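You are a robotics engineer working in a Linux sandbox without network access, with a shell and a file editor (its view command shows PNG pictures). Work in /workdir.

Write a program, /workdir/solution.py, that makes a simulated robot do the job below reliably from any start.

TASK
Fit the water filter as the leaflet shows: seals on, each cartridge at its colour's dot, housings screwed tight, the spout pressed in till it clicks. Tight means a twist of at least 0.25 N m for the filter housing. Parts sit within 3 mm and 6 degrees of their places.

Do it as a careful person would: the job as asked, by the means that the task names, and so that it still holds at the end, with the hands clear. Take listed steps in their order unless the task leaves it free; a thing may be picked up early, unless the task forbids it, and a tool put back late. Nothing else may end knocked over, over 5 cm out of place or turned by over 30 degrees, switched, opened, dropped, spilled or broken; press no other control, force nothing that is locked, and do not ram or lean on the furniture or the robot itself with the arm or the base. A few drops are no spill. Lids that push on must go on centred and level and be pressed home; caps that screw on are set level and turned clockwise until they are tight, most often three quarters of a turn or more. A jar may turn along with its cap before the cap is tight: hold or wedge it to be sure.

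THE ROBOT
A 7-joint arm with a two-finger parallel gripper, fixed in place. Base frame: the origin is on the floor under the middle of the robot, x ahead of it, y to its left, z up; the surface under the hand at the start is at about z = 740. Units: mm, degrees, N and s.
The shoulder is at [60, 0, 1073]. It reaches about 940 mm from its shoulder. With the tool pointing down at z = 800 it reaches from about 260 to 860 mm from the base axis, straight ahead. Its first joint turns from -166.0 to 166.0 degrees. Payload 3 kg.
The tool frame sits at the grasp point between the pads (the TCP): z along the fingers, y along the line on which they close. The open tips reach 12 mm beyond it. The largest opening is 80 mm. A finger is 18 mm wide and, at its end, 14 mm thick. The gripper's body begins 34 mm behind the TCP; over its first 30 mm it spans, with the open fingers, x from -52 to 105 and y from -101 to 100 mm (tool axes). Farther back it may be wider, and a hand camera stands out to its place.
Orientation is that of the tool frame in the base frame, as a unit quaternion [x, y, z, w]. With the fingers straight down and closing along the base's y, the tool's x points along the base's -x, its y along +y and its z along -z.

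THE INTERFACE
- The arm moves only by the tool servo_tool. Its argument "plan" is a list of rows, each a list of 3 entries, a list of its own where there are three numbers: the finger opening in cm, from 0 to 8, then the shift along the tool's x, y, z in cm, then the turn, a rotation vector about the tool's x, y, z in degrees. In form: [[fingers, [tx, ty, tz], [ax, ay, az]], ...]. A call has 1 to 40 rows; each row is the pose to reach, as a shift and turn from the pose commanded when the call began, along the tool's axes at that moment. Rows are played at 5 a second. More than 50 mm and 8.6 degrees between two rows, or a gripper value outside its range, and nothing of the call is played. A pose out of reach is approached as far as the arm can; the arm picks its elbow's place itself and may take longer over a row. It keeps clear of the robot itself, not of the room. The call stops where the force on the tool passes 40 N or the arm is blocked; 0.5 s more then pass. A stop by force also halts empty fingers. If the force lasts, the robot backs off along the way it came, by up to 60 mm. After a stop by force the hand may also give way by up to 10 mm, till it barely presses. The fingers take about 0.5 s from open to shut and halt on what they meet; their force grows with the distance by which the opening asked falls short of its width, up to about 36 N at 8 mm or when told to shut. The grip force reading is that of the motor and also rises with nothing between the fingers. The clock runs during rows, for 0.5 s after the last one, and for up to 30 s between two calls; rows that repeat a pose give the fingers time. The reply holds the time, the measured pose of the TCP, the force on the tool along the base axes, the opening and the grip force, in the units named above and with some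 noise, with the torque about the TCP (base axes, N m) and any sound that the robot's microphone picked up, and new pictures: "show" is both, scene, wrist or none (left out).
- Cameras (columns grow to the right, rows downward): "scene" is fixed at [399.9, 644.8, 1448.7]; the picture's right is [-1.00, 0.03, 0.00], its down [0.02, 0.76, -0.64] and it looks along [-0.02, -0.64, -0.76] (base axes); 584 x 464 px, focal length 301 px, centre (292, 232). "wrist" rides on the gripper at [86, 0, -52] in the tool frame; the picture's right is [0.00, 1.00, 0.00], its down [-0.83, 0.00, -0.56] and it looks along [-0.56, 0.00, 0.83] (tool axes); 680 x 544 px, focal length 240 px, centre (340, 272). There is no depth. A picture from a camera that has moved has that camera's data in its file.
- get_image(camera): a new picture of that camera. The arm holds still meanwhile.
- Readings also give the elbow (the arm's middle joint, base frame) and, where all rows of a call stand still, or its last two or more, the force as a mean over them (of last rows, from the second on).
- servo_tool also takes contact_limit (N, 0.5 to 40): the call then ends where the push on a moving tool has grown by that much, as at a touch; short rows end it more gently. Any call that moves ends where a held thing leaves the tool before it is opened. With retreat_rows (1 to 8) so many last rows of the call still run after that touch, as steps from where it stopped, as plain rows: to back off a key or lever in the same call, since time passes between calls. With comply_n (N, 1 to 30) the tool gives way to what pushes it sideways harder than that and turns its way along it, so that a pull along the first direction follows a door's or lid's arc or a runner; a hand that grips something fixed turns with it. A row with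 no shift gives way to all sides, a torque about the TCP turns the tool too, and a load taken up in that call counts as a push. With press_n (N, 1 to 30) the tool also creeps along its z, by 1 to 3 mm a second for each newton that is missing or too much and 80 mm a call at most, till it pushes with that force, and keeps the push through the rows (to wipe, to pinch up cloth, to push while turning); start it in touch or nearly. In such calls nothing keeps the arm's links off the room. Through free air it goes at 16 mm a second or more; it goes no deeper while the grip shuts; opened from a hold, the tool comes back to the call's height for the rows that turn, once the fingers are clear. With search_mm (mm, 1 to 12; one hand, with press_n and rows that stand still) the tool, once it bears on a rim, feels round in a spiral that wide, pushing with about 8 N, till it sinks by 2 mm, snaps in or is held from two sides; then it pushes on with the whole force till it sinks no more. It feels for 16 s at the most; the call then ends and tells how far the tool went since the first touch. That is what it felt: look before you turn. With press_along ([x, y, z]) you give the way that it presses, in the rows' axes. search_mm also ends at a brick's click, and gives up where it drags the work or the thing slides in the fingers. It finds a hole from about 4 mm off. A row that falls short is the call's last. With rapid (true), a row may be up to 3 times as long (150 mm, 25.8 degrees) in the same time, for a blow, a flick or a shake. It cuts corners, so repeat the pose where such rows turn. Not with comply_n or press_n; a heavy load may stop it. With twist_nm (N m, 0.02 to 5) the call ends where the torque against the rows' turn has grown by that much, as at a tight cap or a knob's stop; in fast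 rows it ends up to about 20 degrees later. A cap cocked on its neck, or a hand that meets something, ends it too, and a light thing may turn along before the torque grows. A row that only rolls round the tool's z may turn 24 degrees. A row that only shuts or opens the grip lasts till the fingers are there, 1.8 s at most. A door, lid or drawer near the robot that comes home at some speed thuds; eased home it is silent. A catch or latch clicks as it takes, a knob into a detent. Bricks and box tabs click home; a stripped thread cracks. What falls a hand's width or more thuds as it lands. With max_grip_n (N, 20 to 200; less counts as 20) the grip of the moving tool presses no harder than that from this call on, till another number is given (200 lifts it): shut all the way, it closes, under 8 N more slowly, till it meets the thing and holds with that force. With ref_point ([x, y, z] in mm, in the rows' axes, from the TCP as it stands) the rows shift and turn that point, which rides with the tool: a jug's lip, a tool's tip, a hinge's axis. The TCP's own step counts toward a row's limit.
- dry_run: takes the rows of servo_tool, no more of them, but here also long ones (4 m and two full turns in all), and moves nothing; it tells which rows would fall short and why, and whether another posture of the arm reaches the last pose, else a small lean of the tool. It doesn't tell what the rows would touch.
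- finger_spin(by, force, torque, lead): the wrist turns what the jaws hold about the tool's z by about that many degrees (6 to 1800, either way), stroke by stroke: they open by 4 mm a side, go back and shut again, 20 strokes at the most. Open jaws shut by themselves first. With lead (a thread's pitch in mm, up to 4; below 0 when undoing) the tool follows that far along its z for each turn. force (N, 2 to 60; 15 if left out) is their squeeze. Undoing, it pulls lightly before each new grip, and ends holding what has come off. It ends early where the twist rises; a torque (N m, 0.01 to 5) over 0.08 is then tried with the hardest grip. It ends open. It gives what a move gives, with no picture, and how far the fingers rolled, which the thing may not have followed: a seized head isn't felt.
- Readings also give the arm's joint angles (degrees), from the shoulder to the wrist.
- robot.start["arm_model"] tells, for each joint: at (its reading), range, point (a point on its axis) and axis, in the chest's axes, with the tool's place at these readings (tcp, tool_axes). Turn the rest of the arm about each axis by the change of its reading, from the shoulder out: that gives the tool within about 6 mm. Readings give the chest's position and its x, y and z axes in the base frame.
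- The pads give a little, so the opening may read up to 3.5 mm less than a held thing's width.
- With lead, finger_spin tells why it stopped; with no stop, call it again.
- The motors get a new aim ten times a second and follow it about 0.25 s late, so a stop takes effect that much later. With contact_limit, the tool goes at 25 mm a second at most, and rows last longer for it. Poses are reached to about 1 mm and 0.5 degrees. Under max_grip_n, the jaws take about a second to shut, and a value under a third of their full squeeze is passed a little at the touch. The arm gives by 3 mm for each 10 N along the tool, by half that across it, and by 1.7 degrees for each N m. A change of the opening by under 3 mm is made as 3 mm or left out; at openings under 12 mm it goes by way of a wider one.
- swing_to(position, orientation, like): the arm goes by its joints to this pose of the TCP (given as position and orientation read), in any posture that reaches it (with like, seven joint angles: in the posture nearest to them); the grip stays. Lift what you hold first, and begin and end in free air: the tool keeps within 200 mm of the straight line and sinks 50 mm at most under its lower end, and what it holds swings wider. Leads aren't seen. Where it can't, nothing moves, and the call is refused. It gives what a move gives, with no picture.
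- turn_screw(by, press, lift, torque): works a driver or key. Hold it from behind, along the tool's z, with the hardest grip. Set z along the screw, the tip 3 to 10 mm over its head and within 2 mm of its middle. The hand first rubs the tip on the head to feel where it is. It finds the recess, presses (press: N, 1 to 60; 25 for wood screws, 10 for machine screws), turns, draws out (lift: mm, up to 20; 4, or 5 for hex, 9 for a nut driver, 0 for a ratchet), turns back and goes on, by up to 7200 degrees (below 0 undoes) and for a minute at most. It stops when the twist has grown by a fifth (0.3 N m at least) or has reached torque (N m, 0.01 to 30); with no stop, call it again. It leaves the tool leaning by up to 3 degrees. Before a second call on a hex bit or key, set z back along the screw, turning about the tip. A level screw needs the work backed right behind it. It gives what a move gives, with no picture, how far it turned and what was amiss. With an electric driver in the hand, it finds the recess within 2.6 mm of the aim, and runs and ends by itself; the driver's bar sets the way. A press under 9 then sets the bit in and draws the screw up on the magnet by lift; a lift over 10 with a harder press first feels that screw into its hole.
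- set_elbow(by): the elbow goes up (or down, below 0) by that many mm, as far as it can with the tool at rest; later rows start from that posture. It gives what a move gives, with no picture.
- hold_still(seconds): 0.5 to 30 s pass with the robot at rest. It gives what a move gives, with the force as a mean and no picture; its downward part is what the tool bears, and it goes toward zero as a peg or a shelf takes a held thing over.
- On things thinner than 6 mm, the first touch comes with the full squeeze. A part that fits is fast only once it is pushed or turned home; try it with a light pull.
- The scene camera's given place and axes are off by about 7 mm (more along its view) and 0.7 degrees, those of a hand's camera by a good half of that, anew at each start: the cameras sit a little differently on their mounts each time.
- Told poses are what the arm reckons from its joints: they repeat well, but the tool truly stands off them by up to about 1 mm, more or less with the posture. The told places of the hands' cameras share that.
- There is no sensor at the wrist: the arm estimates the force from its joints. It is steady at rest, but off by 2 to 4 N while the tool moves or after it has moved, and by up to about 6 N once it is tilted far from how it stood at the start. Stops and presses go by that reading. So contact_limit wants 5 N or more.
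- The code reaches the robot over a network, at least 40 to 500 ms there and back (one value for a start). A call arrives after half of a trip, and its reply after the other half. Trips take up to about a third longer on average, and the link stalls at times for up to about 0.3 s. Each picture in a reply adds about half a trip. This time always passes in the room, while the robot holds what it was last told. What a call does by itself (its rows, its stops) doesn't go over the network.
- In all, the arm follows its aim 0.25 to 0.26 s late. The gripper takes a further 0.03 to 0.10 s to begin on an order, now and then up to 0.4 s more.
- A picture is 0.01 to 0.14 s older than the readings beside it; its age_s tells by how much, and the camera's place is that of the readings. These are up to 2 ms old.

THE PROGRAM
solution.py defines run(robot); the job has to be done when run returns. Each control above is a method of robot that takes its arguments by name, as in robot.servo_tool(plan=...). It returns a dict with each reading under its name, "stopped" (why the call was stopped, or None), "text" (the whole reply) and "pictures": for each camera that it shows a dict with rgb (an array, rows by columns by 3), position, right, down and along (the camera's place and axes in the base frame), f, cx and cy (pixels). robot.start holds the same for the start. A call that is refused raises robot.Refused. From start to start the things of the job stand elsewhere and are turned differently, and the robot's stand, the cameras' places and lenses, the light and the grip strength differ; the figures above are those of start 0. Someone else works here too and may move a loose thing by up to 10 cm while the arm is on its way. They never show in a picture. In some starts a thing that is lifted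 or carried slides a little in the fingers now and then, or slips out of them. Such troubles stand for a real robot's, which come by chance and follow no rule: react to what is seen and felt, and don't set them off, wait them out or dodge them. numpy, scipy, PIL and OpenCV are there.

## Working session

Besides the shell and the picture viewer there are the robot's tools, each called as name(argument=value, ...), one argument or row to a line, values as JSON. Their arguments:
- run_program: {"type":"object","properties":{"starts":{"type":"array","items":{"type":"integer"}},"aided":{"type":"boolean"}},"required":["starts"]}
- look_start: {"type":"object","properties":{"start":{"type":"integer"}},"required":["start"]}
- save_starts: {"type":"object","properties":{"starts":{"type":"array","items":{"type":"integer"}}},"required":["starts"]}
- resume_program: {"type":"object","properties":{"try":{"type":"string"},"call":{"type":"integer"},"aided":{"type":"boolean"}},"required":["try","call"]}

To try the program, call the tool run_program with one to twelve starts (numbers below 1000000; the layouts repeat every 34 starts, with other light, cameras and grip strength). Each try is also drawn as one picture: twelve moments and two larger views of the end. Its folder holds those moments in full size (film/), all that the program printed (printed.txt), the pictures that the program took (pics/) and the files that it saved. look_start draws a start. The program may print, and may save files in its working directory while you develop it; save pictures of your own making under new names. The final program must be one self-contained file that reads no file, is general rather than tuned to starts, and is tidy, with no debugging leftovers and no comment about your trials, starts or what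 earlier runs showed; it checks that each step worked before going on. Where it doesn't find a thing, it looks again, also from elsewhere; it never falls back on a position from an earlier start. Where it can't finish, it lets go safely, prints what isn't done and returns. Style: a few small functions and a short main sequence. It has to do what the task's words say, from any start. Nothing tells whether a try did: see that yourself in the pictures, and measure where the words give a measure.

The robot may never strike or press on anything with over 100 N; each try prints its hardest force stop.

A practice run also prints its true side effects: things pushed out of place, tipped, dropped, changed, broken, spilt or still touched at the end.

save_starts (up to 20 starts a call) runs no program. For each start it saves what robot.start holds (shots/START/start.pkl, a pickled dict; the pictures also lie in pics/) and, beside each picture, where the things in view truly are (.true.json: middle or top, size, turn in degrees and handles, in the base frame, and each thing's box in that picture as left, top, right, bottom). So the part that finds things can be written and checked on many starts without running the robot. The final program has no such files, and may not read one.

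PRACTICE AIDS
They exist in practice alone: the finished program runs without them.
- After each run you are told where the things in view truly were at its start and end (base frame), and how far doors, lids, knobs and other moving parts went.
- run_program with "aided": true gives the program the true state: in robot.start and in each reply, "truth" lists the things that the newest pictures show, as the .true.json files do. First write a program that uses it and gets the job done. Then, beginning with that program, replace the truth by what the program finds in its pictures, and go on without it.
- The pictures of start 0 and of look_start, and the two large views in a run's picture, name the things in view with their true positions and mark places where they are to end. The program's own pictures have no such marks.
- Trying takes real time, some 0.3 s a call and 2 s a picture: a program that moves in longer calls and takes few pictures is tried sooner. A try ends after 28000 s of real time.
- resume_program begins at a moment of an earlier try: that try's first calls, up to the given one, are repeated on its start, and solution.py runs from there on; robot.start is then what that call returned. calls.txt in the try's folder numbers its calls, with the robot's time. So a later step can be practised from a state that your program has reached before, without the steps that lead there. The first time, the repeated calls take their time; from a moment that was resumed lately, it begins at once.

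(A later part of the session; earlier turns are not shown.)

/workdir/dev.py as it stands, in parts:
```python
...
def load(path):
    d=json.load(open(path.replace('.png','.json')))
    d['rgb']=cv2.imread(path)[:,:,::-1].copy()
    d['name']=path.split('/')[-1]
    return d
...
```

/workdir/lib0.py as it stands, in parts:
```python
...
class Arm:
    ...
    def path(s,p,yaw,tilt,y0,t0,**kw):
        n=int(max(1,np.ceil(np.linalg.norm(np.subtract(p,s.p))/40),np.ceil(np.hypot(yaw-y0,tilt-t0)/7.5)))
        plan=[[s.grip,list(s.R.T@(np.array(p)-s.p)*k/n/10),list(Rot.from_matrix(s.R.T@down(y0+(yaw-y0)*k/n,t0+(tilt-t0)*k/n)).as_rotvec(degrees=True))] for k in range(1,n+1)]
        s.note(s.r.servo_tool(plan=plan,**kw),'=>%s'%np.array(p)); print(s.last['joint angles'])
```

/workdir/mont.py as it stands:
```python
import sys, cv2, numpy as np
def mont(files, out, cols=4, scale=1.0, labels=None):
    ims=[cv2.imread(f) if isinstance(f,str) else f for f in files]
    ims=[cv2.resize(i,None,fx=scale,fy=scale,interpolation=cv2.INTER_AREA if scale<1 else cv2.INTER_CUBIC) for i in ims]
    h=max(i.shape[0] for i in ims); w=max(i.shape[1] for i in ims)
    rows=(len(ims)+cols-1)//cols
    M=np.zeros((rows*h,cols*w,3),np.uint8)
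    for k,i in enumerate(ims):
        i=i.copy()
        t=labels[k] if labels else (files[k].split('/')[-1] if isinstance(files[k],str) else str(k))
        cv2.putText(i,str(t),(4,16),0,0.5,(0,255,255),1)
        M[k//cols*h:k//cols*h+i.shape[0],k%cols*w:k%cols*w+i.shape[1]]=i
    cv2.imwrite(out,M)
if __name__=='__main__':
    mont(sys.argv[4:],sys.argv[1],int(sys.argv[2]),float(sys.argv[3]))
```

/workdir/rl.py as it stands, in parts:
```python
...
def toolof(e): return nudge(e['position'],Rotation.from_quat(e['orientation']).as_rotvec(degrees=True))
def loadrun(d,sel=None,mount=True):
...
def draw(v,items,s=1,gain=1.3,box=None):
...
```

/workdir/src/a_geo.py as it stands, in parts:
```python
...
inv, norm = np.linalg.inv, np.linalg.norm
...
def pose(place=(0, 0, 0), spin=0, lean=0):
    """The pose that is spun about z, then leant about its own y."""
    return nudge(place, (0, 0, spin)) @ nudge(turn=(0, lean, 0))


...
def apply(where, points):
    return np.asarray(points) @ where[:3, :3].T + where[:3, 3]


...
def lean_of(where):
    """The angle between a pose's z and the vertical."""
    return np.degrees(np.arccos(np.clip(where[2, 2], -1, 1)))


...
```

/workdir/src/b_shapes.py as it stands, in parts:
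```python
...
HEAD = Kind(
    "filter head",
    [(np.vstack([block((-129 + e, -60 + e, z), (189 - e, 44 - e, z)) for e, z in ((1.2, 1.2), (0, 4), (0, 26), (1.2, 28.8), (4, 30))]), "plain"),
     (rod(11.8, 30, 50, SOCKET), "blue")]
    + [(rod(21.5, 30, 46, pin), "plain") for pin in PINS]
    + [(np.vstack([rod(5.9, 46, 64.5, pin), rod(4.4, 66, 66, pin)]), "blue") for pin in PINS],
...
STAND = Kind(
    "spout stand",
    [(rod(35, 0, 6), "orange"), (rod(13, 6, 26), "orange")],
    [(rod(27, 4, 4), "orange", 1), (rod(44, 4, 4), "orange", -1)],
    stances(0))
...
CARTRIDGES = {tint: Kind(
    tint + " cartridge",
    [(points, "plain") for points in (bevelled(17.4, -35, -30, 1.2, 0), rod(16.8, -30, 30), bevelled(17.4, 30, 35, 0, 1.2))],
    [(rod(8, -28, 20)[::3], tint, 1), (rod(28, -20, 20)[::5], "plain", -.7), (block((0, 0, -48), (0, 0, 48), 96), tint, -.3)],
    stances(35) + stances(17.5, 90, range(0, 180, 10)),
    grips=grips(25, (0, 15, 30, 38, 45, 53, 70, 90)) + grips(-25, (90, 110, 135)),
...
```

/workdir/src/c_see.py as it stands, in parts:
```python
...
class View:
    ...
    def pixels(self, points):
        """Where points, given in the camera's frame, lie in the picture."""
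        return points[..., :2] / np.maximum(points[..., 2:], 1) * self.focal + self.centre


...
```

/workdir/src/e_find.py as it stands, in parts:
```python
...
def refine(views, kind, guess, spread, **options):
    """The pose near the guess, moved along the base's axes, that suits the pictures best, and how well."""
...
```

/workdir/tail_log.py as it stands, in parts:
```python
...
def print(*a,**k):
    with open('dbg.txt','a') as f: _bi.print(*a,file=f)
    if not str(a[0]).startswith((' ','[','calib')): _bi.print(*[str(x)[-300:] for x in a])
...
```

```bash
cd /workdir && cat rl.py ev.py t11.py x_stick.py && ls runs | tail -20 && cat runs/019_start6/dbg.txt | cut -c1-220 | head -80
```

```text
"""dev: load a run's views"""
import glob,time,sys,pickle,json,os
exec(''.join(open(f).read() for f in sorted(glob.glob('/workdir/src/*.py'))))
import dev
from mont import mont
np.set_printoptions(precision=2,suppress=True,linewidth=170)
def toolof(e): return nudge(e['position'],Rotation.from_quat(e['orientation']).as_rotvec(degrees=True))
def loadrun(d,sel=None,mount=True):
    L=pickle.load(open(d+'/log.pkl','rb')); fs=[f for f in sorted(glob.glob(d+'/pics/*_wrist.png')) if not f.endswith('/000_wrist.png')]
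    es=[(n+1,e) for n,e in enumerate(L['log']) if 'wrist' in e['pictures']]; V=[]
    fs=fs[len(fs)-len(es):]
    for k,((n,e),f) in enumerate(zip(es,fs)):
        if sel is not None and not sel(k,n,len(es)): continue
        p=dict(e['pictures']['wrist']); p['rgb']=cv2.imread(f)[:,:,::-1].copy()
        v=View(p,toolof(e),e['width']); v.truth=e.get('truth'); v.n=n; v.file=f
        if mount and 'mount' in L['state']: v.remount(L['state']['mount'])
        V.append(v)
    return L,V
def draw(v,items,s=1,gain=1.3,box=None):
    x0,y0,x1,y1=box or (0,0,680,544)
    im=cv2.resize(np.clip(v.rgb[:,:,::-1]*gain*(.7+.3*v.free[...,None]),0,255).astype(np.uint8)[y0:y1,x0:x1],None,fx=s,fy=s,interpolation=cv2.INTER_CUBIC if s>1 else cv2.INTER_AREA)
    for shape,w in items:
        for P,t in shape.pieces:
            h=cv2.convexHull(((v.pixels(apply(inv(v.camera)@w,P))-(x0,y0))*s-.5).astype(np.float32))
            cv2.polylines(im,[np.round(h*16).astype(np.int32)],True,(0,0,255),1,cv2.LINE_AA,4)
    return im
"""events from an aided log: jumps of things that the hand does not explain"""
import sys,glob,pickle,numpy as np
from scipy.spatial.transform import Rotation as R
np.set_printoptions(precision=1,suppress=True,linewidth=170)
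for d in sorted(glob.glob(sys.argv[1])):
    L=pickle.load(open(d+'/log.pkl','rb'))['log']; print('==',d)
    prev=None
    for n,e in enumerate(L,1):
        T=e.get('truth') or []; p=np.array(e['position']); M=R.from_quat(e['orientation']).as_matrix()
        shut=e['call']=='servo_tool' and e['args']['plan'][-1][0]==0
        if shut and T:
            c=[t for t in T if t['name'].split()[-1] in('seal','cartridge','housing','spout')]
            if prev: c=[t for t in c if t['name']==prev[0]]
            if not c: continue
            t=min(c,key=lambda t:np.linalg.norm(t['centre']-p)); rel=M.T@(t['centre']-p)
            if prev and np.linalg.norm(rel-prev[1])>1.8: print(' #%d'%n,t['name'],'rel',prev[1],'->',rel,'tilt',prev[2],t['tilt'],'w',e['width'],'rows',len(e['args']['plan']),'z',p[2],(e['stopped'] or '')[:60])
            prev=(t['name'],rel,t['tilt'])
        else: prev=None
from t10 import *
import io,contextlib
for d in sorted(glob.glob(sys.argv[1])):
    L,V=loadrun(d); V=V[-12:]; t0=time.time()
    b=bench_of(L,V); out=d[9:]; todo=[(k,s,p) for st in steps(b) for p,k,s in st]; n=0
    while todo and n<16:
        n+=1; kind,seat,put=todo.pop(0)
        goals=[seat] if kind is SPOUT else spun(raised(seat,{SEAL:20,HOUSING:6}.get(kind,0)))
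        try:
          for _ in range(4):
            f=io.StringIO()
            with contextlib.redirect_stdout(f): part,grip,goal=next_move(b,kind,goals)
            out+=' |'+kind.name[:3]+f.getvalue().splitlines()[-1].split(kind.name)[1].replace(', ',',')
            b.loose.remove(part)
            if any(goal is g for g in goals): break
            b.loose.append(Thing(kind,goal))
          b.fitted.append(Thing(kind,seat))
        except Trouble as t: out+=' !!'+str(t); todo.insert(1,(kind,seat,put))
    print(out,'%.1fs'%(time.time()-t0))

def experiment(robot):
    arm = Arm(robot)
    def seals(): return [t for t in arm.reply['truth'] if t['name'].endswith('seal')]
    arm.look_from(downward((680, 220, 1000), 0))
    rest = [t for t in arm.reply['truth'] if t['name'].endswith('rest')][0]
    c0 = np.array(rest['centre'], float)
    def ring(): return min(seals(), key=lambda t: norm(np.array(t['centre'])[:2] - c0[:2]))
    spin = rest['yaw'] + 90
    arm.opening = 20
    arm.hover(pose(ring()['centre'], spin) @ nudge((0, 24.5, 0)) @ downward((0, 0, 60), 0))
    arm.look()
    for cycle, (d, tilt) in product(range(7), [(6, 0), (8, 0), (9.5, 0), (6, 10), (8, 10), (4, 0)]):
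        c = np.array(ring()['centre'], float); c[2] = 754
        c[:2] += 0
        tool = pose(c, spin) @ nudge((0, 24.5, 0)) @ downward((0, 0, d), 0, tilt)
        arm.opening = 20
        arm.move(raised(tool, 15)); arm.feel(tool); arm.settle(tool)
        arm.jaws(0, max_grip_n=20); w = arm.width
        arm.play([raised(tool, 10), raised(tool, 20)] + [raised(tool, 20)] * 10)
        r1 = ring()
        back = nudge((*(c0[:2] - c[:2]).clip(-1, 1), 2.5)) @ tool
        arm.play([raised(tool, 10), back, back])
        arm.jaws(12)
        arm.play([raised(back, 8), raised(back, 16)])
        r2 = ring()
        print('  cyc', d, tilt, 'w', w, 'lifted', r1['centre'][2] - 754, r1['tilt'], 'after', r2['centre'][2] - 754, r2['tilt'])
        if r2['centre'][2] > 760:
            arm.look()
            arm.move(back)
            for k, (name, act) in enumerate([('reclose', lambda: (arm.jaws(0), arm.jaws(12))), ('wide', lambda: arm.jaws(20)), ('down', lambda: arm.feel(raised(tool, -2.5))), ('up', lambda: None)]):
                act()
                arm.move(raised(back, 16)); print('  remedy', name, ring()['centre'][2] - 754)
                if ring()['centre'][2] < 760: break
                arm.move(back)
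            else: return
015_start4
016_start0
016_start4
017_start0
017_start1
017_start2
017_start3
017_start5
017_start6
017_start7
017_start8
018_start0
018_start6
018_start8
019_start0
019_start10
019_start11
019_start5
019_start6
019_start9
calib [ 3.33  5.62  0.07 -3.71 -0.14  0.25 -0.77 -0.12 -0.08] 0.83
[30] seal
   choose seal 8.0 54 [(5, 148), (5, 153)]
   take seal [740.75 223.1  754.  ] moved [1.19 0.37 0.  ] 0.96 T[-0.8 -0.1  0. ] tilt 0/0
   carry at 740
   held [ 0.93 -0.23  2.46 -1.74 -0.93 -0.02] 1.0 T[ 0.5 -0.1  0.7] tilt 0/0 T[-0.4 -0.1  2.4] tilt 0/2
   lowered [ 0.82  0.06 -3.54] [-0.8, 0.4, 2.8] T[-0.  -0.1  1.6] tilt 2/0
   inspect seal [-0.12 -0.66 -1.23] 2.0 0.8 T[-0.1 -1.   0. ] tilt 0/0
[50] seal
   choose seal 3.0 26 [(0, 154), (0, 145)]
   take seal [724.4  144.92 754.  ] moved [1.37 0.33 0.  ] 0.9 T[-0.4  0.1  0. ] tilt 0/0
   carry at 740
   held [ 0.96 -0.05  1.03 -0.79 -0.97 -0.04] 0.92 T[-0.1 -0.4  0.8] tilt 0/0 T[-0.9 -0.1  1.5] tilt 0/1
   #67 servo_tool [644.2 213.1 799.2] 5.4 stopped in row 11: the force on the tool changed by as much as was asked; the commanded po 
   lowered [ 0.75 -0.09 -3.21] [0.2, 0.8, 2.1] T[-0.8  0.   1.3] tilt 1/0
   inspect seal [-0.57 -0.22 -0.27] 3.0 0.82 T[-0.1 -0.   0. ] tilt 0/0
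[71] seal
   choose seal 12.7 82 [(10, 146), (10, 142)]
   take seal [757.06 301.45 754.  ] moved [1.21 0.61 0.  ] 0.96 T[-0.1  0.6  0. ] tilt 0/0
   carry at 740
   held [ 1.79  0.85  2.21  1.3  -1.   -0.01] 0.9 T[ 0.5 -2.1  0.6] tilt 0/0 T[-0.9 -0.6  1.9] tilt 0/2
   lowered [ 0.51  0.28 -2.71] [0.2, -0.2, 3.3] T[ 0.2 -0.3  1.6] tilt 1/0
   inspect seal [-0.39  0.2  -1.42] 1.3 0.84 T[-0.2 -0.   0. ] tilt 0/0
[92] white cartridge
   choose white cartridge 0.2 48 [(0, 51), (0, 50)]
   take white cartridge [584.37 497.52 775.  ] moved [-0.44  0.08  0.  ] 0.81 T[-0.4  0.5  0. ] tilt 0/0
   carry at 890
   held [-1.01 -0.33  1.29  0.13  0.51 -0.01] 0.91 T[0.3 0.3 0.2] tilt 0/0 T[-0.3 -0.4  1.5] tilt 0/1
   #107 servo_tool [638.2 274.7 847. ] 34.6 stopped in row 10: the force on the tool changed by as much as was asked; the commanded po 
   lowered [ 0.4   0.59 -0.98] [-0.5, -0.4, 1.4] T[-0.4 -0.6  1. ] tilt 0/0
   inspect white cartridge [-0.26  0.59  0.03] 0.3 0.77 T[-0.1  1.   0. ] tilt 0/0
[110] black cartridge
   choose black cartridge 0.1 48 [(0, 41), (0, 42)]
   take black cartridge [650.11 445.83 775.  ] moved [ 0.04 -0.19  0.  ] 0.82 T[-0.1  1.2  0. ] tilt 0/0
   carry at 935
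   held [-2.52  0.33  1.51 -0.15  1.45  0.04] 0.91 T[-0.   0.5 -0.4] tilt 0/1 T[-0.6 -1.4  1.1] tilt 0/2
   lowered [ 0.48  0.53 -1.43] [-0.6, 0.2, 4.9] T[-0.6 -1.5  1.4] tilt 1/0
   inspect black cartridge [ 0.52  0.23 -1.33] 0.1 0.88 T[-0.1 -0.   0. ] tilt 0/0
[130] orange cartridge
   choose orange cartridge 2.9 48 [(0, 296), (0, 305)]
   take orange cartridge [574.65 337.92 775.  ] moved [-0.59  0.68  0.  ] 0.44 T[ 0.3 -0.9  0. ] tilt 0/0
Trying again: the orange cartridge is not where it was
[151] orange cartridge
   choose orange cartridge 3.0 48 [(0, 296), (0, 305)]
   take orange cartridge [575.09 337.65 775.  ] moved [-0.16  0.41  0.  ] 0.42 T[-0.1 -0.6  0. ] tilt 0/0
Trying again: the orange cartridge is not where it was
[171] orange cartridge
   choose orange cartridge 2.9 48 [(0, 296), (0, 305)]
   take orange cartridge [574.84 337.77 775.  ] moved [-0.32  0.52  0.  ] 0.42 T[ 0.2 -0.8  0. ] tilt 0/0
Trying again: the orange cartridge is not where it was
[191] orange cartridge
   choose orange cartridge 3.0 48 [(0, 294), (0, 305)]
   take orange cartridge [575.01 337.47 775.  ] moved [-0.35  0.37  0.  ] 0.41 T[-0.  -0.5  0. ] tilt 0/0
Trying again: the orange cartridge is not where it was
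[211] orange cartridge
   choose orange cartridge 3.0 48 [(0, 295), (0, 305)]
   take orange cartridge [574.48 337.74 775.  ] moved [-0.71  0.78  0.  ] 0.42 T[ 0.5 -0.7  0. ] tilt 0/0
Trying again: the orange cartridge is not where it was
[231] orange cartridge
   choose orange cartridge 3.3 48 [(0, 282), (0, 290)]
   take orange cartridge [575.29 337.24 775.  ] moved [-0.25  0.37  0.  ] 0.37 T[-0.3 -0.2  0. ] tilt 0/0
Trying again: the orange cartridge is not where it was
Not done: cartridges, housings, spout (too many tries failed)
```

View /workdir/start0/pics/000_scene.png

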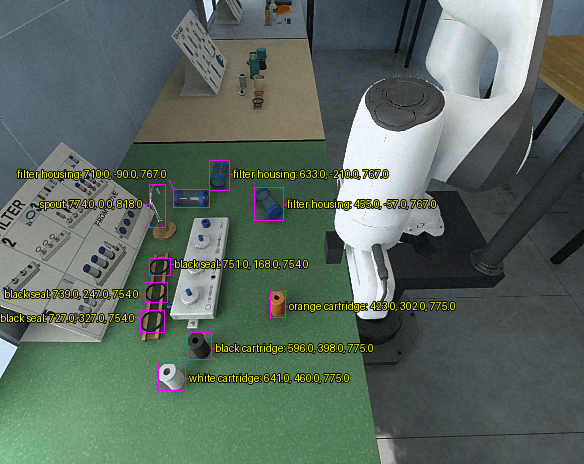

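```bash
cd /workdir && cat > t30.py <<'EOF'
from rl import *
L,V=loadrun('runs/019_start6',lambda k,n,N:130<n<140)
for v in V:
    w=pose((574.65,337.92,775))
    for ae in (0,.3):
        print(v.n,refine([v],CARTRIDGES['orange'],w,(20,20,0,0,0,0),any_edge=ae)[1])
    cv2.imwrite('v/a.png',draw(v,[(CARTRIDGES['orange'],w)],2,box=(140,100,540,450)))
EOF
python t30.py; cut -c1-230 runs/019_start11/dbg.txt | head -40
```

```text
134 0.4368932038834951
134 0.7663551401869159
135 0.4326923076923077
135 0.7523809523809524
calib [ 5.2  -0.34 -0.24 -1.41  0.99 -3.78  0.3  -0.23  0.23] 0.86
[26] seal
   choose seal 33.9 114 [(16, 157), (16, 118)]
   take seal [ 846.55 -197.25  754.  ] moved [ 0.46 -0.93  0.  ] 0.99 T[-0.5  0.2  0. ] tilt 0/0
   carry at 740
   held [ 0.93  0.66 -0.52  1.74 -1.66 -0.06] 1.0 T[-1.  -0.6  1.3] tilt 1/0 T[-0.6 -0.1  0.1] tilt 1/2
   #39 servo_tool [ 726.6 -155.6  812.8] 5.8 stopped in row 4: the force on the tool changed by as much as was asked; the commanded pos 
   lowered [ 0.17 -0.   12.85] [1.4, -2.6, 0.1] T[-0.5  0.2  0.2] tilt 2/0
   held [-0.26 -0.    0.48  0.44  0.23 -0.04] 1.0 T[-0.3  0.1  0.1] tilt 2/0 T[-0.4 -0.1  0.4] tilt 2/1
   #45 servo_tool [ 726.5 -155.3  812.9] 5.8 stopped in row 4: the force on the tool changed by as much as was asked; the commanded pos 
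   lowered [ 0.13  0.52 12.46] [0.6, -1.9, 0.7] T[-0.4 -0.5  0.4] tilt 1/0
   held [ 0.17 -0.05 -0.05  0.07 -0.   -0.13] 1.0 T[-0.6  0.2  0.7] tilt 1/0 T[-0.6  0.3  0.6] tilt 1/0
   #51 servo_tool [ 726.6 -155.4  804. ] 5.8 stopped in row 8: the force on the tool changed by as much as was asked; the commanded pos 
   lowered [0.31 0.28 3.64] [1.6, -2.2, 0.8] T[-0.6  0.   0.5] tilt 2/0
Trying again: the seal does not go down to its place
   carry at 740
   held [-1.53 -0.15  2.04 -1.15  4.67  0.03] 0.8 T[-0.3 -0.2  0.7] tilt 1/0 T[-0.6 -0.6  3.2] tilt 1/5
   lowered [-0.09 -0.18 -1.75] [1.2, -1.5, 3.3] T[-0.6 -0.5  3.7] tilt 3/0
[76] seal
   choose seal 8.9 54 [(5, 159), (5, 152)]
   take seal [ 797.36 -260.43  754.  ] moved [ 0.37 -0.59  0.  ] 0.96 T[-0.4 -0.6  0. ] tilt 0/0
   carry at 740
   held [-1.09 -0.73  6.   -4.02 -1.33  0.12] 0.94 T[ 2.   0.6 -0.3] tilt 0/0 T[ 2.6 -0.2  4. ] tilt 0/4
   lowered [ 0.57  0.26 -4.12] [1.4, -2.9, 0.7] T[ 2.2 -0.9  5. ] tilt 4/0
   inspect seal [-0.46  0.27 -0.39] 1.2 0.87 T[-1.2  0.3  0. ] tilt 0/0
[98] seal
   choose seal 13.2 82 [(10, 165), (10, 158)]
   take seal [ 747.78 -323.1   754.  ] moved [ 0.4  -0.46  0.  ] 0.94 T[-0.8  0.1  0. ] tilt 0/0
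   carry at 740
   held [ 1.2  -1.04  2.86 -2.09 -1.12 -0.06] 0.99 T[ 2.4 -0.5  0.4] tilt 0/1 T[ 0.9 -0.1  2.1] tilt 0/2
   lowered [-0.14  0.23 -2.93] [0.3, -1.2, 3.2] T[0.9 0.2 2. ] tilt 3/0
   inspect seal [-0.34  0.05 -0.44] 1.1 0.96 T[-1.2 -0.5  0. ] tilt 0/0
[121] seal
   choose seal 25.9 111 [(16, 157), (16, 118)]
   take seal [ 850.23 -193.38  754.  ] moved [ 0.34 -0.52  0.  ] 0.97 T[-0.2  0.4  0. ] tilt 0/0
   carry at 740
   held [ 2.1   0.59  0.17  3.12 -1.88  0.  ] 1.0 T[-0.7 -1.5  1.8] tilt 3/0 T[-0.9 -0.   0.5] tilt 3/4
   #139 servo_tool [ 726.9 -154.6  813.4] 5.8 stopped in row 4: the force on the tool changed by as much as was asked; the commanded pos 
   lowered [ 0.09  0.76 12.86] [1.1, -2.6, 0.6] T[-0.4  0.5  0.1] tilt 1/0
   held [ 0.   -0.17 -0.41  0.06 -0.09  0.02] 0.98 T[-0.5  0.3  0.6] tilt 1/0 T[-0.6  0.2  0.1] tilt 1/0
```

View /workdir/v/a.png

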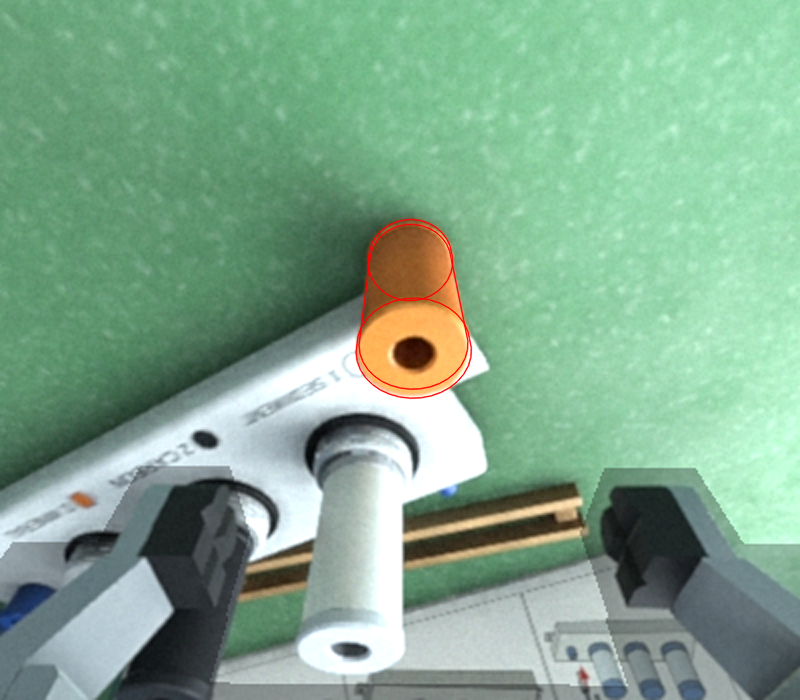

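```bash
cd /workdir && cat > t31.py <<'EOF'
from rl import *
L,V=loadrun('runs/019_start11',lambda k,n,N:36<n<46)
H=L['state']['head']; print(H)
for n in range(36,53):
    e=L['log'][n-1]; T=toolof(e); print(n,e['call'],len(e['args'].get('plan',[])),(inv(H)@T)[:3,3],e['force'],e['moment'],np.array(e['joint angles']))
print(inv(H)@toolof(L['log'][38])); print(L['log'][38]['text'][:600]); print(L['log'][38]['args'])
cv2.imwrite('v/a.png',np.hstack([draw(v,[(HEAD,H)],1) for v in V[:2]]))
EOF
python t31.py; cut -c1-200 runs/019_start11/dbg.txt | sed -n '40,200p' | grep -v held | head -60
```

```text
[[  -0.71    0.71    0.    692.23]
 [  -0.71   -0.71    0.   -210.31]
 [   0.      0.      1.    740.  ]
 [   0.      0.      0.      1.  ]]
36 servo_tool 2 [-62.08 -13.43 108.  ] [1.7, -2.3, 1.4] [0.35, 0.36, 0.08] [  -6.9   35.5   -6.2  108.2   15.5   21.  -129.1]
37 servo_tool 1 [-62.72 -14.63 107.7 ] [0.5, -2.0, 0.5] [0.36, 0.21, 0.01] [  -4.1   35.8   -9.   107.5   13.2   22.9 -125.9]
38 servo_tool 1 [-63.07 -14.84 107.9 ] [0.3, -2.4, 0.9] [0.37, 0.17, 0.12] [  -3.8   35.7   -9.2  107.8   13.    22.2 -125.7]
39 servo_tool 11 [-63.   -14.35  72.8 ] [1.4, -2.6, 0.1] [0.45, 0.34, 0.03] [  -4.    40.    -8.7  106.6   15.2   19.2 -127.4]
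40 servo_tool 1 [-62.93 -14.84 107.9 ] [1.5, -2.8, 0.2] [0.41, 0.2, -0.15] [  -3.2   35.8   -9.8  107.7   13.8   22.3 -126.2]
41 servo_tool 2 [-62.93 -14.56 107.9 ] [1.2, -2.4, 0.2] [0.34, 0.18, -0.15] [  -3.2   35.8   -9.8  107.7   13.8   22.3 -126.2]
42 servo_tool 1 [-63.07 -14.42 107.9 ] [0.7, -2.7, -0.5] [0.35, 0.09, -0.12] [  -3.5   35.9   -9.5  107.4   13.9   23.  -126.4]
43 servo_tool 1 [-62.01 -14.63 108.8 ] [1.1, -2.0, 0.2] [0.2, 0.19, -0.11] [  -3.3   35.7   -9.8  107.6   13.9   23.  -125.9]
44 servo_tool 1 [-63.   -14.49 108.8 ] [1.8, -1.2, 0.8] [0.15, 0.25, -0.21] [  -3.    35.9  -10.1  107.2   13.4   23.5 -125.8]
45 servo_tool 11 [-63.14 -14.63  72.9 ] [0.6, -1.9, 0.7] [0.18, 0.34, 0.12] [  -4.9   40.    -7.8  106.3   14.2   19.7 -126.8]
46 servo_tool 1 [-62.5  -14.28 108.5 ] [1.4, -1.4, -0.3] [0.24, 0.29, -0.08] [  -4.3   35.7   -8.8  107.5   12.8   22.9 -125.7]
47 servo_tool 2 [-62.79 -14.14 108.6 ] [1.6, -1.4, -0.2] [0.22, 0.32, -0.1] [  -4.3   35.7   -8.8  107.4   12.9   22.9 -125.7]
48 servo_tool 1 [-63.21 -14.28 109.  ] [0.5, -1.3, -0.2] [0.19, 0.21, -0.09] [  -3.5   35.8   -9.6  107.2   12.3   23.3 -124.6]
49 servo_tool 1 [-61.8  -14.42 107.5 ] [1.0, -2.0, -0.2] [0.35, 0.2, -0.04] [  -4.4   35.7   -8.7  107.6   12.9   22.7 -125.8]
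50 servo_tool 1 [-63.  -15.2 108.6] [1.1, -2.2, -0.3] [0.37, 0.2, -0.05] [  -4.3   35.7   -8.8  107.3   13.    23.5 -125.3]
51 servo_tool 11 [-63.14 -14.49  64.  ] [1.6, -2.2, 0.8] [0.38, 0.39, -0.04] [  -5.1   41.1   -7.6  105.9   12.9   19.3 -125.2]
52 servo_tool 2 [-62.65 -14.28 107.9 ] [1.1, -2.2, -0.2] [0.37, 0.24, -0.11] [  -4.4   35.8   -8.7  107.3   11.4   23.2 -124. ]
[[  0.53   0.84  -0.14 -63.  ]
 [  0.84  -0.5    0.22 -14.35]
 [  0.11  -0.23  -0.97  72.8 ]
 [  0.     0.     0.     1.  ]]
t: 80.2
position: [726.6, -155.6, 812.8]
orientation: [0.779, -0.613, 0.118, -0.057]
force: [1.4, -2.6, 0.1]
moment: [0.45, 0.34, 0.03]
width: 5.8
grip_force: 19.4
joint angles: [-4.0, 40.0, -8.7, 106.6, 15.2, 19.2, -127.4]
elbow: [324.0, -31.0, 1261.9]
joints allow a turn about the tool's z of: [270.0, -130.0]
chest position: [-0.1, 0.1, 1073.1]
chest axes: [[1.0, 0.0, 0.0], [0.0, 1.0, 0.0], [0.0, 0.0, 1.0]]
stopped in row 4: the force on the tool changed by as much as was asked; the commanded pose now lies on the row's line, as far along as the tool got
{'plan': [[0.0, [-0.04722613853325015, 0.1037759020938438, 0.4304771662049006], [0.004615365036901462, -0.008978649466903087, 0.003772602894183487]], [0.0, [-0.23613069266624506, 0.5188795104692417, 2.1523858310244806], [0.02307682518450694, -0.044893247334512484, 0.01886301447091888]], [0.0, [-0.4250352467992343, 0.9339831188446283, 3.8742944958440715], [0.04153828533211362, -0.08080784520212107, 0.03395342604765249]], [0.0, [-0.44077729297698626, 0.9685750862092505, 4.0177868845790385], [0.043076740344412646, -0.08380072835775544, 0.03521096034571482]], [0.0, [-0.4565193391547382, 1.0031670535738613, 4.161279273314006], [0.0446151953567153, -0.08679361151338949, 0.036468494643776335]], [0.0, [-0.47226138533248446, 1.0377590209384722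, 4.304771662048973], [0.046153650369013324, -0.08978649466902393, 0.03772602894183815]], [0.0, [-0.4880034315102364, 1.0723509883030828, 4.448264050783939], [0.04769210538131574, -0.09277937782465752, 0.038983563239899564]], [0.0, [-0.5037454776879884, 1.106942955667705, 4.591756439518906], [0.04923056039361408, -0.0957722609802923, 0.0402410975379596]], [0.0, [-0.5194875238657403, 1.141534923032316, 4.735248828253861], [0.050769015405915975, -0.09876514413592553, 0.04149863183602182]], [0.0, [-0.5352295700434808, 1.176126890396938, 4.8787412169888285], [0.052307470418216234, -0.10175802729156008, 0.04275616613408246]], [0.0, [-0.5509716162212328, 1.2107188577615602, 5.022233605723784], [0.053845925430516715, -0.10475091044719456, 0.04401370043214359]]], 'contact_limit': 7}
   #142 servo_tool [ 726.7 -155.8  813.1] 5.8 stopped in row 4: the force on the tool changed by as much as was asked; the commanded pos 
   lowered [-0.04 -0.38 12.99] [0.7, -2.5, 1.6] T[-0.2  0.6  0.1] tilt 1/0
   lowered [-0.65  0.75 -2.54] [1.5, -1.7, 1.0] T[-0.6  0.3  0.6] tilt 1/0
   inspect seal [-0.41  0.01  7.58] 15.3 0.96 T[-1.3  0.2  8. ] tilt 15/0
   pushed [0.1  0.17 0.9 ] T[-0.3 -0.8  0. ] tilt 0/0
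   #160 servo_tool [ 752.8 -149.6  786.9] 46.7 stopped in row 4: the force on the tool passed its limit at 40 N (the readings are from af 
   pressed [0.5  0.57 0.9 ] T[-0.3 -0.8  0. ] tilt 0/0
   inspect seal [ 0.55 -0.54  0.07] 3.2 0.79 T[-0.3 -0.8  0. ] tilt 0/0
[163] white cartridge
   choose white cartridge 0.1 48 [(0, 41), (0, 42)]
   take white cartridge [833.66  28.04 775.  ] moved [-0.25 -0.2   0.  ] 0.79 T[-0.7 -0.   0. ] tilt 0/0
   carry at 860
   #181 servo_tool [ 752.9 -149.6  846.2] 33.9 stopped in row 10: the force on the tool changed by as much as was asked; the commanded po 
   lowered [ 0.41  0.4  -0.32] [1.6, -1.3, 1.6] T[-0.6 -0.3  0.3] tilt 0/0
   inspect white cartridge [0.18 0.08 0.43] 0.2 0.8 T[-0.3  0.2  0. ] tilt 0/0
[184] black cartridge
   choose black cartridge 19.0 96 [(0, 68), (0, 63)]
   take black cartridge [848.79 -97.87 775.  ] moved [ 0.53 -0.2   0.  ] 0.92 T[-0.8 -0.1  0. ] tilt 0/0
   carry at 935
   lowered [ 0.47  0.41 -0.9 ] [1.6, -1.4, 3.9] T[-1.8 -1.   0.9] tilt 1/0
   inspect black cartridge [ 0.41  0.31 -0.93] 0.1 0.88 T[-0.2 -0.7  0. ] tilt 0/0
[207] orange cartridge
   choose orange cartridge 0.5 48 [(0, 47), (0, 40)]
   take orange cartridge [671.33  19.11 775.  ] moved [-0.49 -0.47  0.  ] 0.84 T[-0.3 -0.1  0. ] tilt 0/0
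   carry at 935
   #222 servo_tool [ 631.5 -271.5  846.4] 34.6 stopped in row 10: the force on the tool changed by as much as was asked; the commanded po 
   lowered [ 0.43 -0.38 -0.44] [0.3, -1.1, 0.1] T[-0.5 -0.1  0.4] tilt 1/0
   inspect orange cartridge [ 0.13 -0.57 -0.22] 0.1 0.84 T[-0.2 -0.5  0. ] tilt 0/0
[225] housing
   choose housing 13.4 48 [(0, 70), (0, 72)]
   take housing [ 562.53 -477.12  790.  ] moved [-0.07 -0.59  0.  ] 0.72 T[-0.5  0.1  0. ] tilt 0/0
   carry at 995
   #240 servo_tool [ 751.9 -150.2  870.3] 52.2 stopped in row 12: the force on the tool changed by as much as was asked; the commanded po 
   lowered [0.04 0.02 0.28] [1.6, -2.3, 0.5] T[-0.2 -0.7 -0.3] tilt 0/0
   #242 finger_spin [ 751.7 -150.6  866. ] 65.9 the twist at the wrist rose to the torque asked for 
   inspect housing [-0.28  0.16  0.33] 0.1 0.84 T[-0.3 -0.8  0. ] tilt 0/0
[244] housing
   choose housing 56.3 148 [(46, 329), (45, 112)]
   take housing [ 394.55 -408.21  767.2 ] moved [-0.44 -0.48  0.  ] 0.66 T[-0.6  0.2 -0.2] tilt 91/91
   carry at 740
   #265 servo_tool [ 395.3 -422.3  830.2] 53.1 stopped in row 13: the force on the tool changed by as much as was asked; the commanded po 
   lowered [-0.3   0.57 -0.22] [2.5, -1.9, 1.7] T[ 0.  -0.6  1.2] tilt 1/0
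   choose housing 0.2 48 [(0, 52), (0, 48)]
   take housing [ 398.02 -430.9   790.  ] moved [ 2.64 -7.86  0.  ] 0.05 T[-18.  -38.1 -23. ] tilt 91/180
Trying again: the housing is not where it was
[287] housing
   choose housing 76.9 148 [(36, 126), (55, 111)]
   take housing [ 380.99 -468.52  767.2 ] moved [-0.51 -0.51  0.  ] 0.82 T[-1.  -0.5 -0.2] tilt 91/91
   carry at 740
   #306 servo_tool [ 428.4 -448.6  830.8] 51.8 stopped in row 13: the force on the tool changed by as much as was asked; the commanded po 
   lowered [-0.01 -0.34 -0.32] [1.7, -2.9, 0.5] T[ 0.  -0.2  0.3] tilt 0/0
   choose housing 0.4 48 [(0, 36), (0, 40)]
   take housing [ 429.43 -448.07  790.  ] moved [ 0.68 -0.56  0.  ] 0.78 T[-0.4  0.1  0. ] tilt 0/0
   carry at 950
   #325 servo_tool [ 631.2 -270.9  870. ] 52.8 stopped in row 12: the force on the tool changed by as much as was asked; the commanded po 
   lowered [-0.34 -0.18 -0.18] [2.2, -2.2, 1.3] T[-0.6 -0.4  0.2] tilt 0/0
   #327 finger_spin [ 631.8 -271.   864.6] 66.9 the twist at the wrist rose to the torque asked for 
   inspect housing [-0.78 -0.37  0.49] 0.4 0.8 T[-1.2 -0.5  0. ] tilt 0/0
[329] housing
   choose housing 56.9 148 [(46, 294), (45, 108)]
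```

View /workdir/v/a.png

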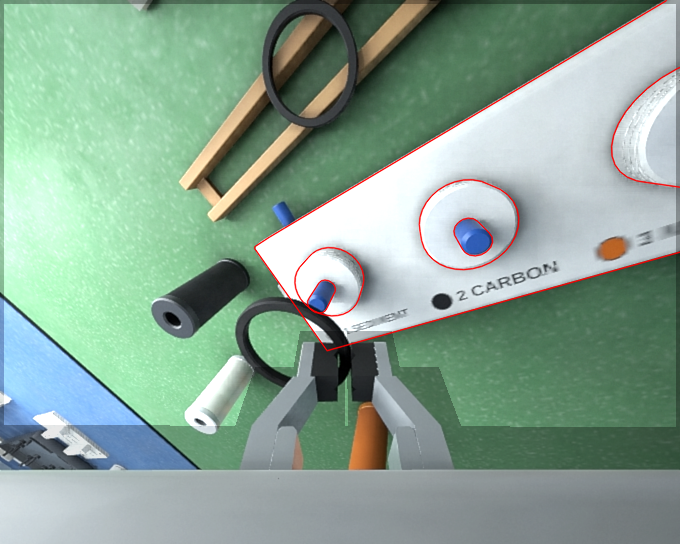

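```bash
cd /workdir && python - <<'EOF'
import re,glob,collections
for d in sorted(glob.glob('runs/018*')):
    f=d+'/dbg.txt'
    import os
    if not os.path.exists(f): f=d+'/printed.txt'
    ls=[l for l in open(f) if 'cyc' in l or 'remedy' in l]
    print(d,len(ls))
    st=collections.Counter(); 
    for i,l in enumerate(ls):
        if 'cyc' in l:
            p=l.split(); k=(p[1],p[2]); st[k,'n']+=1
            if float(p[9])>6: st[k,'s']+=1; print('  ',l.strip(), '|', ' '.join(x.split()[1]+':'+x.split()[2] for x in ls[i+1:i+4] if 'remedy' in x))
EOF
grep -h -A3 "choose seal" runs/01[79]_*/dbg.txt runs/017_*/printed.txt 2>/dev/null | grep -c choose; for s in 0 9; do grep -v "^   #" runs/019_start$s/dbg.txt | grep -B6 -A1 "seal is not home" | cut -c1-170 | head -9; done
```

```text
runs/018_start0 45
   cyc 6 0 w 5.4 lifted 21.0 0 after 19.0 0 | reclose:18.0 wide:18.0 down:0.0
runs/018_start6 42
runs/018_start8 13
   cyc 6 0 w 5.4 lifted 19.0 0 after 18.0 0 | reclose:0.0
44
   choose seal 3.2 26 [(0, 164), (0, 157)]
   take seal [727.31 326.63 754.  ] moved [1.24 0.63 0.  ] 0.82 T[-0.3  0.4  0. ] tilt 0/0
   carry at 740
   held [-0.05  0.32  1.46  1.26 -1.14 -0.01] 1.0 T[ 0.  -0.3  0.6] tilt 0/0 T[ 0.3 -0.2  1.6] tilt 0/2
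   lowered [ 0.26  0.39 -3.45] [2.8, -2.8, 0.8] T[ 0.  -0.6  1.5] tilt 2/0
   inspect seal [-0.41 -0.19  6.77] 9.4 0.26 T[-0.6 34.7 92. ] tilt 2/0
Trying again: the seal is not home
[68] seal
   choose seal 49.3 116 [(15, 320), (15, 328)]
   take seal [737.73 475.14 754.  ] moved [ 0.22 -0.64  0.  ] 0.55 T[0.3 0.9 0. ] tilt 0/0
   carry at 740
   held [-0.12 -0.7   1.09 -0.2   0.45 -0.03] 0.85 T[-0.9 -0.1  0.2] tilt 1/0 T[-0.8  0.2  1.3] tilt 1/0
   lowered [-0.07 -0.04 -3.83] [0.7, 0.6, 0.6] T[-0.5  0.8  1.9] tilt 1/0
   inspect seal [0.15 0.2  2.9 ] 2.1 0.2 T[-0.5 85.8  0. ] tilt 0/0
Trying again: the seal is not home
[110] seal
```

```bash
cd /workdir && cat inst.py && cat > t32.py <<'EOF'
from rl import *
for d in sorted(glob.glob('runs/01[679]_*')):
    if not os.path.exists(d+'/log.pkl'): continue
    L=pickle.load(open(d+'/log.pkl','rb'))['log']
    out=[];prev=False
    for n,e in enumerate(L,1):
        h=3<e['width']<8 and 'wrist' in e['pictures'] and e.get('truth')
        if h:
            T=toolof(e); ts=[t for t in e['truth'] if t['name'].endswith('seal')]
            if not ts: continue
            t=min(ts,key=lambda t:norm(t['centre']-T[:3,3]))
            r=apply(inv(T),t['centre'])
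            if norm(r)<35: out.append('%s w%.1f t%d/%d'%(r.round(1),e['width'],t['tilt'],180-lean_of(T)))
    print(d[5:],' '.join(out[:4]))
EOF
python t32.py
```

```text
"""dev: collect close views of parts with rough poses: (tag, kindname, view, pose)"""
from rl import *
import re
def truth_pose(t,v):
    k=t['name'].split()[-1]; c=np.array(t['centre'],float)
    if t['tilt']>150: return pose(c,0,180)
    if t['tilt']>45:
        if k=='housing': c[2]=767.2 if c[2]<769 else c[2]; return pose(c,t['yaw'],91.1)
        return pose(c,t['yaw'],90)
    return pose(c)
def collect(pat,name):
    out=[]
    for d in sorted(glob.glob(pat)):
        L=pickle.load(open(d+'/log.pkl','rb')); log=L['log']; want={}
        for n,e in enumerate(log,1):
            if 'wrist' not in e['pictures'] or n<27: continue
            tool=toolof(e); T=[t for t in e['truth'] if t['name'].endswith(name)]
            if not T: continue
            t=min(T,key=lambda t:norm(apply(inv(tool),t['centre'])[:2])+.3*abs(apply(inv(tool),t['centre'])[2])); rel=apply(inv(tool),t['centre'])
            shut=e['args']['plan'][-1][0]==0
            if shut and norm(rel)<60: want[n]=('held' if t['centre'][2]>792 else 'grip',t)
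            elif not shut and abs(rel[1])<30 and 50<rel[2]<130 and abs(rel[0])<50: want[n]=('seated' if t['centre'][2]>800 or (name=='seal' and t['centre'][2]>765) else 'close',t)
        L,V=loadrun(d,lambda k,n,N:n in want)
        for v in V: out.append((want[v.n][0],d[5:]+'#%d'%v.n,want[v.n][1],v,truth_pose(want[v.n][1],v)))
    return out
016_start0 [  0.5 -23.8   5.7] w5.4 t0/0 [ 0.4 23.9  4.8] w5.8 t0/4 [ 0.5 24.1  6.1] w5.8 t0/0
016_start4 [ -0.4 -23.2   6.1] w5.6 t1/5 [-0.8 25.4  5.1] w5.3 t0/5 [  0.4 -25.2   6.2] w5.6 t0/5
017_start0 [  0.9 -23.5   4.8] w5.4 t0/0 [  0.2 -24.4   5.4] w5.4 t0/0
017_start1 [ -0.5 -24.8   6.1] w5.6 t0/0 [  0.1 -24.3   5.7] w5.6 t0/0 [ -0.2 -24.7   6.1] w5.6 t0/5 [ -0.8 -24.5   5.6] w5.6 t0/4
017_start2 [ -0.3 -24.5   6.3] w5.6 t0/10 [ -0.3 -24.4   5.5] w5.6 t0/10 [ 0.2 24.3  5.7] w5.6 t1/5 [ 0.4 23.8  5.8] w5.6 t1/4
017_start3 [ -0.6 -23.3  11.2] w5.8 t1/18 [ -0.6 -23.8  11.8] w5.8 t2/18 [ 0.4 24.3  6.8] w5.4 t0/9 [-0.1 24.4  6.3] w5.4 t0/10
017_start5 [ -0.6 -24.4   6.3] w5.8 t0/0 [ -0.3 -23.9   6.1] w5.8 t0/0 [ -0.8 -24.3   6. ] w5.8 t0/5 [ -0.8 -24.6   7. ] w5.4 t4/5
017_start6 [-0.2 24.3  6.1] w5.8 t0/9 [-0.1 24.6  6. ] w5.8 t0/9 [-0.5 23.6  5.7] w5.4 t0/0 [-0.5 23.6  5.1] w5.4 t0/0
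017_start7 [ 0.6 24.1  5. ] w5.5 t1/4 [ 0.2 23.3  5.3] w5.5 t1/4 [ -0.1 -23.7   6.3] w5.5 t0/4 [ -0.1 -23.8   5.8] w5.5 t0/4
017_start8 [  0.3 -23.5   5.9] w5.8 t0/0 [  0.3 -24.7   5.5] w5.8 t0/0 [ 0.7 23.8  6.4] w5.4 t0/0 [-0.1 24.4  6.2] w5.4 t0/0
019_start0 [  0.5 -24.3   8.3] w5.0 t0/0
019_start10 [ -0.4 -23.4  14.4] w5.4 t2/14 [ 0.3 23.6  8.1] w5.4 t0/0 [  0.1 -24.    8.4] w5.7 t0/9
019_start11 [ -0.5 -23.3  13.7] w5.8 t1/16 [ -0.6 -23.6  13.8] w5.8 t2/15 [ -0.9 -23.6  13.4] w5.8 t1/14 [ -1.1 -23.4  13.4] w5.8 t2/14
019_start5 [ -0.8 -24.2   8.6] w5.4 t0/0 [ -0.4 -24.5   8.4] w5.4 t0/0 [-0.5 23.6 10.1] w5.6 t1/0 [-0.7 23.3 10.3] w5.4 t2/3
019_start6 [-0.1 24.2  8.2] w5.4 t0/4 [-0.2 24.2  8.8] w5.4 t0/0 [ -0.5 -23.3   8.3] w5.8 t0/10
019_start9 [ 0.3 23.4  9.9] w5.5 t4/5 [-0.4 23.9  8.9] w5.5 t0/0 [ 0.5 23.4 15.1] w5.5 t1/14
```

```bash
cd /workdir && for s in 5 9 10; do echo "== $s"; awk '/\] spout/{f=1} f' runs/019_start$s/dbg.txt | cut -c1-420 | sed 's/orientation.*//' | grep -v "^orientation\|^force\|^moment\|^width\|^grip_force\|^joint\|^elbow\|^chest\|^position" | head -16; done; awk '/\[329\]/{f=1} f' runs/019_start11/dbg.txt | cut -c1-200 | head -24
```

```text
== 5
[367] spout
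   choose spout 6.3 4 [(1, 106), (0, 11)]
   take spout [ 796.96 -112.32  747.  ] moved [0.65 1.9  0.  ] 0.77 T[-0.8 -3.6  0.4] tilt 1/1 yaw -4.3
   carry at 740
   #384 servo_tool [ 656.7 -113.7  925.6] 8.0 stopped in row 2: the force on the tool changed by as much as was asked; the commanded pos 
   lowered [ 0.33  0.08 18.78] [0.3, 0.2, 1.8] T[-2.7 -0.2 -0.1] tilt 0/0 yaw 0.2
   searched [-2.57 -4.92 17.08] t: 845.1

mean force: [-0.96, -0.16, 6.95]
   #391 servo_tool [ 657.  -113.9  923.7] 8.2 stopped in row 3: the force on the tool changed by as much as was asked; the commanded pos 
   lowered [ 0.63 -0.12 16.88] [0.9, -0.2, -0.3] T[-2.3  1.9  1.8] tilt 3/0 yaw 0.4
   searched [ 4.23 -3.82 14.98] t: 868.8

mean force: [-0.84, -0.41, 6.93]
   #398 servo_tool [ 656.7 -113.9  921.9] 8.2 stopped in row 3: the force on the tool changed by as much as was asked; the commanded pos 
   lowered [ 0.33 -0.12 15.08] [0.8, -0.7, 0.4] T[-3.6  5.   4.6] tilt 5/0 yaw -0.8
== 9
[380] spout
   choose spout 7.7 4 [(1, 96), (0, 346)]
   take spout [751.04 127.97 747.  ] moved [-0.48  1.51  0.  ] 0.8 T[ 3.1 -1.5  0.4] tilt 1/1 yaw 5.4
   carry at 920
   #397 servo_tool [608.6 135.6 905.5] 8.2 stopped in row 10: the force on the tool changed by as much as was asked; the commanded po 
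   lowered [ 0.22  0.3  -0.02] [0.7, 1.7, 2.7] T[-1.7  0.3  0.7] tilt 1/0 yaw -0.2
   press 15 [609.6 136.1 905.4] None [-1.6, 1.3, 13.9] T[-0.6  0.8 -0.3] tilt 1/0 yaw -0.1
   press 20 [609.7 136.2 905.3] None [-3.1, 1.1, 20.6] T[-0.6  0.8 -0.3] tilt 1/0 yaw -0.1
   #400 servo_tool [610.4 135.  901.2] 8.0 None snap
   press 25 [610.4 135.  901.2] snap [-3.6, -3.9, 24.1] T[-0.6 -0.2 -0.3] tilt 0/0 yaw -0.1
== 10
[370] spout
   choose spout 6.8 4 [(1, 95), (0, 356)]
   take spout [729.92  42.28 747.  ] moved [0.18 1.97 0.  ] 0.83 T[-3.2 -3.1  0.4] tilt 1/1 yaw -4.2
   carry at 935
   #390 servo_tool [608.6  35.5 906.5] 7.8 stopped in row 10: the force on the tool changed by as much as was asked; the commanded po 
   lowered [ 0.25  0.33 -0.12] [-0.8, 0.2, 0.4] T[-2.1 -0.7 -0.2] tilt 1/0 yaw -0.3
   press 15 [609.3  35.6 906.2] None [-4.6, 0.4, 15.0] T[-0.6 -0.3 -0.3] tilt 0/0 yaw -0.0
   press 20 [609.4  35.7 906.2] None [-5.9, 0.4, 19.2] T[-0.6 -0.3 -0.3] tilt 0/0 yaw -0.0
   press 25 [610.6  36.2 902.8] None [-5.8, 0.4, 19.1] T[-0.6 -0.3 -0.3] tilt 1/0 yaw -0.0
   #394 servo_tool [610.4  35.1 901.4] 7.8 None snap
   press 30 [610.4  35.1 901.4] snap [-8.1, -1.3, 29.3] T[-0.6 -0.3 -0.3] tilt 0/0 yaw -0.0
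[329] housing
   choose housing 56.9 148 [(46, 294), (45, 108)]
   choose housing 61.8 76 [(36, 66), (55, 123)]
   choose housing 85.0 76 [(36, 294), (55, 123)]
   choose housing 53.9 148 [(46, 66), (45, 108)]
   choose housing 54.1 148 [(46, 66), (45, 108)]
Trying again: there is no way to take the housing
[345] housing
   choose housing 56.9 148 [(46, 294), (45, 108)]
   choose housing 64.4 76 [(36, 66), (55, 123)]
   choose housing 85.0 76 [(36, 294), (55, 123)]
   choose housing 53.9 148 [(46, 66), (45, 108)]
   choose housing 54.1 148 [(46, 66), (45, 108)]
Trying again: there is no way to take the housing
[361] housing
   choose housing 56.9 148 [(46, 294), (45, 108)]
   choose housing 59.9 76 [(36, 66), (55, 123)]
   choose housing 85.2 76 [(36, 294), (55, 123)]
   choose housing 53.9 148 [(46, 66), (45, 108)]
   choose housing 54.1 148 [(46, 66), (45, 108)]
Trying again: there is no way to take the housing
[377] housing
   choose housing 56.9 148 [(46, 294), (45, 108)]
   choose housing 66.5 76 [(36, 66), (55, 123)]
```

```bash
cd /workdir && cat > t33.py <<'EOF'
from rl import *
ims=[]
for s,n0 in ((5,367),(9,380),(10,370)):
    L,V=loadrun('runs/019_start%d'%s,lambda k,n,N:n0<n<n0+16)
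    v=V[0]; t=[t for t in v.truth if 'stand' in t['name']][0]; print(t, [t for t in v.truth if t['name'].endswith('spout')])
    w=pose((*t['centre'][:2],740)); r,sup=refine([v],STAND,w,(20,20,0,0,0,0)); print(r[:3,3]-w[:3,3],sup, (inv(v.tool)@r)[:3,3]-(inv(v.tool)@w)[:3,3])
    c=v.pixels(apply(inv(v.camera),w[:3,3]+(0,0,50))).astype(int)
    ims.append(draw(v,[(STAND,r)],3,box=(c[0]-60,c[1]-70,c[0]+60,c[1]+170)))
cv2.imwrite('v/a.png',np.hstack(ims))
EOF
python t33.py
```

```text
{'name': 'spout stand', 'centre': [799.0, -116.0, 754.0], 'size': [70.0, 70.0, 28.0], 'yaw': -83.0, 'tilt': 0, 'foot_top_z': [740.0, 768.0]} [{'name': 'spout', 'centre': [802.0, -145.0, 818.0], 'size': [18.0, 74.0, 141.0], 'yaw': 7.0, 'tilt': 1, 'foot_top_z': [746.0, 889.0]}]
[-2.08  3.72  0.  ] 0.7833333333333333 [-3.88  1.77  0.06]
{'name': 'spout stand', 'centre': [751.0, 126.0, 754.0], 'size': [70.0, 70.0, 28.0], 'yaw': -79.0, 'tilt': 0, 'foot_top_z': [740.0, 768.0]} [{'name': 'spout', 'centre': [757.0, 97.0, 818.0], 'size': [18.0, 74.0, 141.0], 'yaw': 11.0, 'tilt': 1, 'foot_top_z': [746.0, 889.0]}]
[-0.08  2.3   0.  ] 0.7966101694915254 [-2.25 -0.48  0.05]
{'name': 'spout stand', 'centre': [729.0, 40.0, 754.0], 'size': [70.0, 70.0, 28.0], 'yaw': -84.0, 'tilt': 0, 'foot_top_z': [740.0, 768.0]} [{'name': 'spout', 'centre': [732.0, 10.0, 818.0], 'size': [18.0, 74.0, 141.0], 'yaw': 6.0, 'tilt': 1, 'foot_top_z': [746.0, 889.0]}]
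[0.89 2.25 0.  ] 0.8333333333333334 [-2.15 -1.1   0.05]
```

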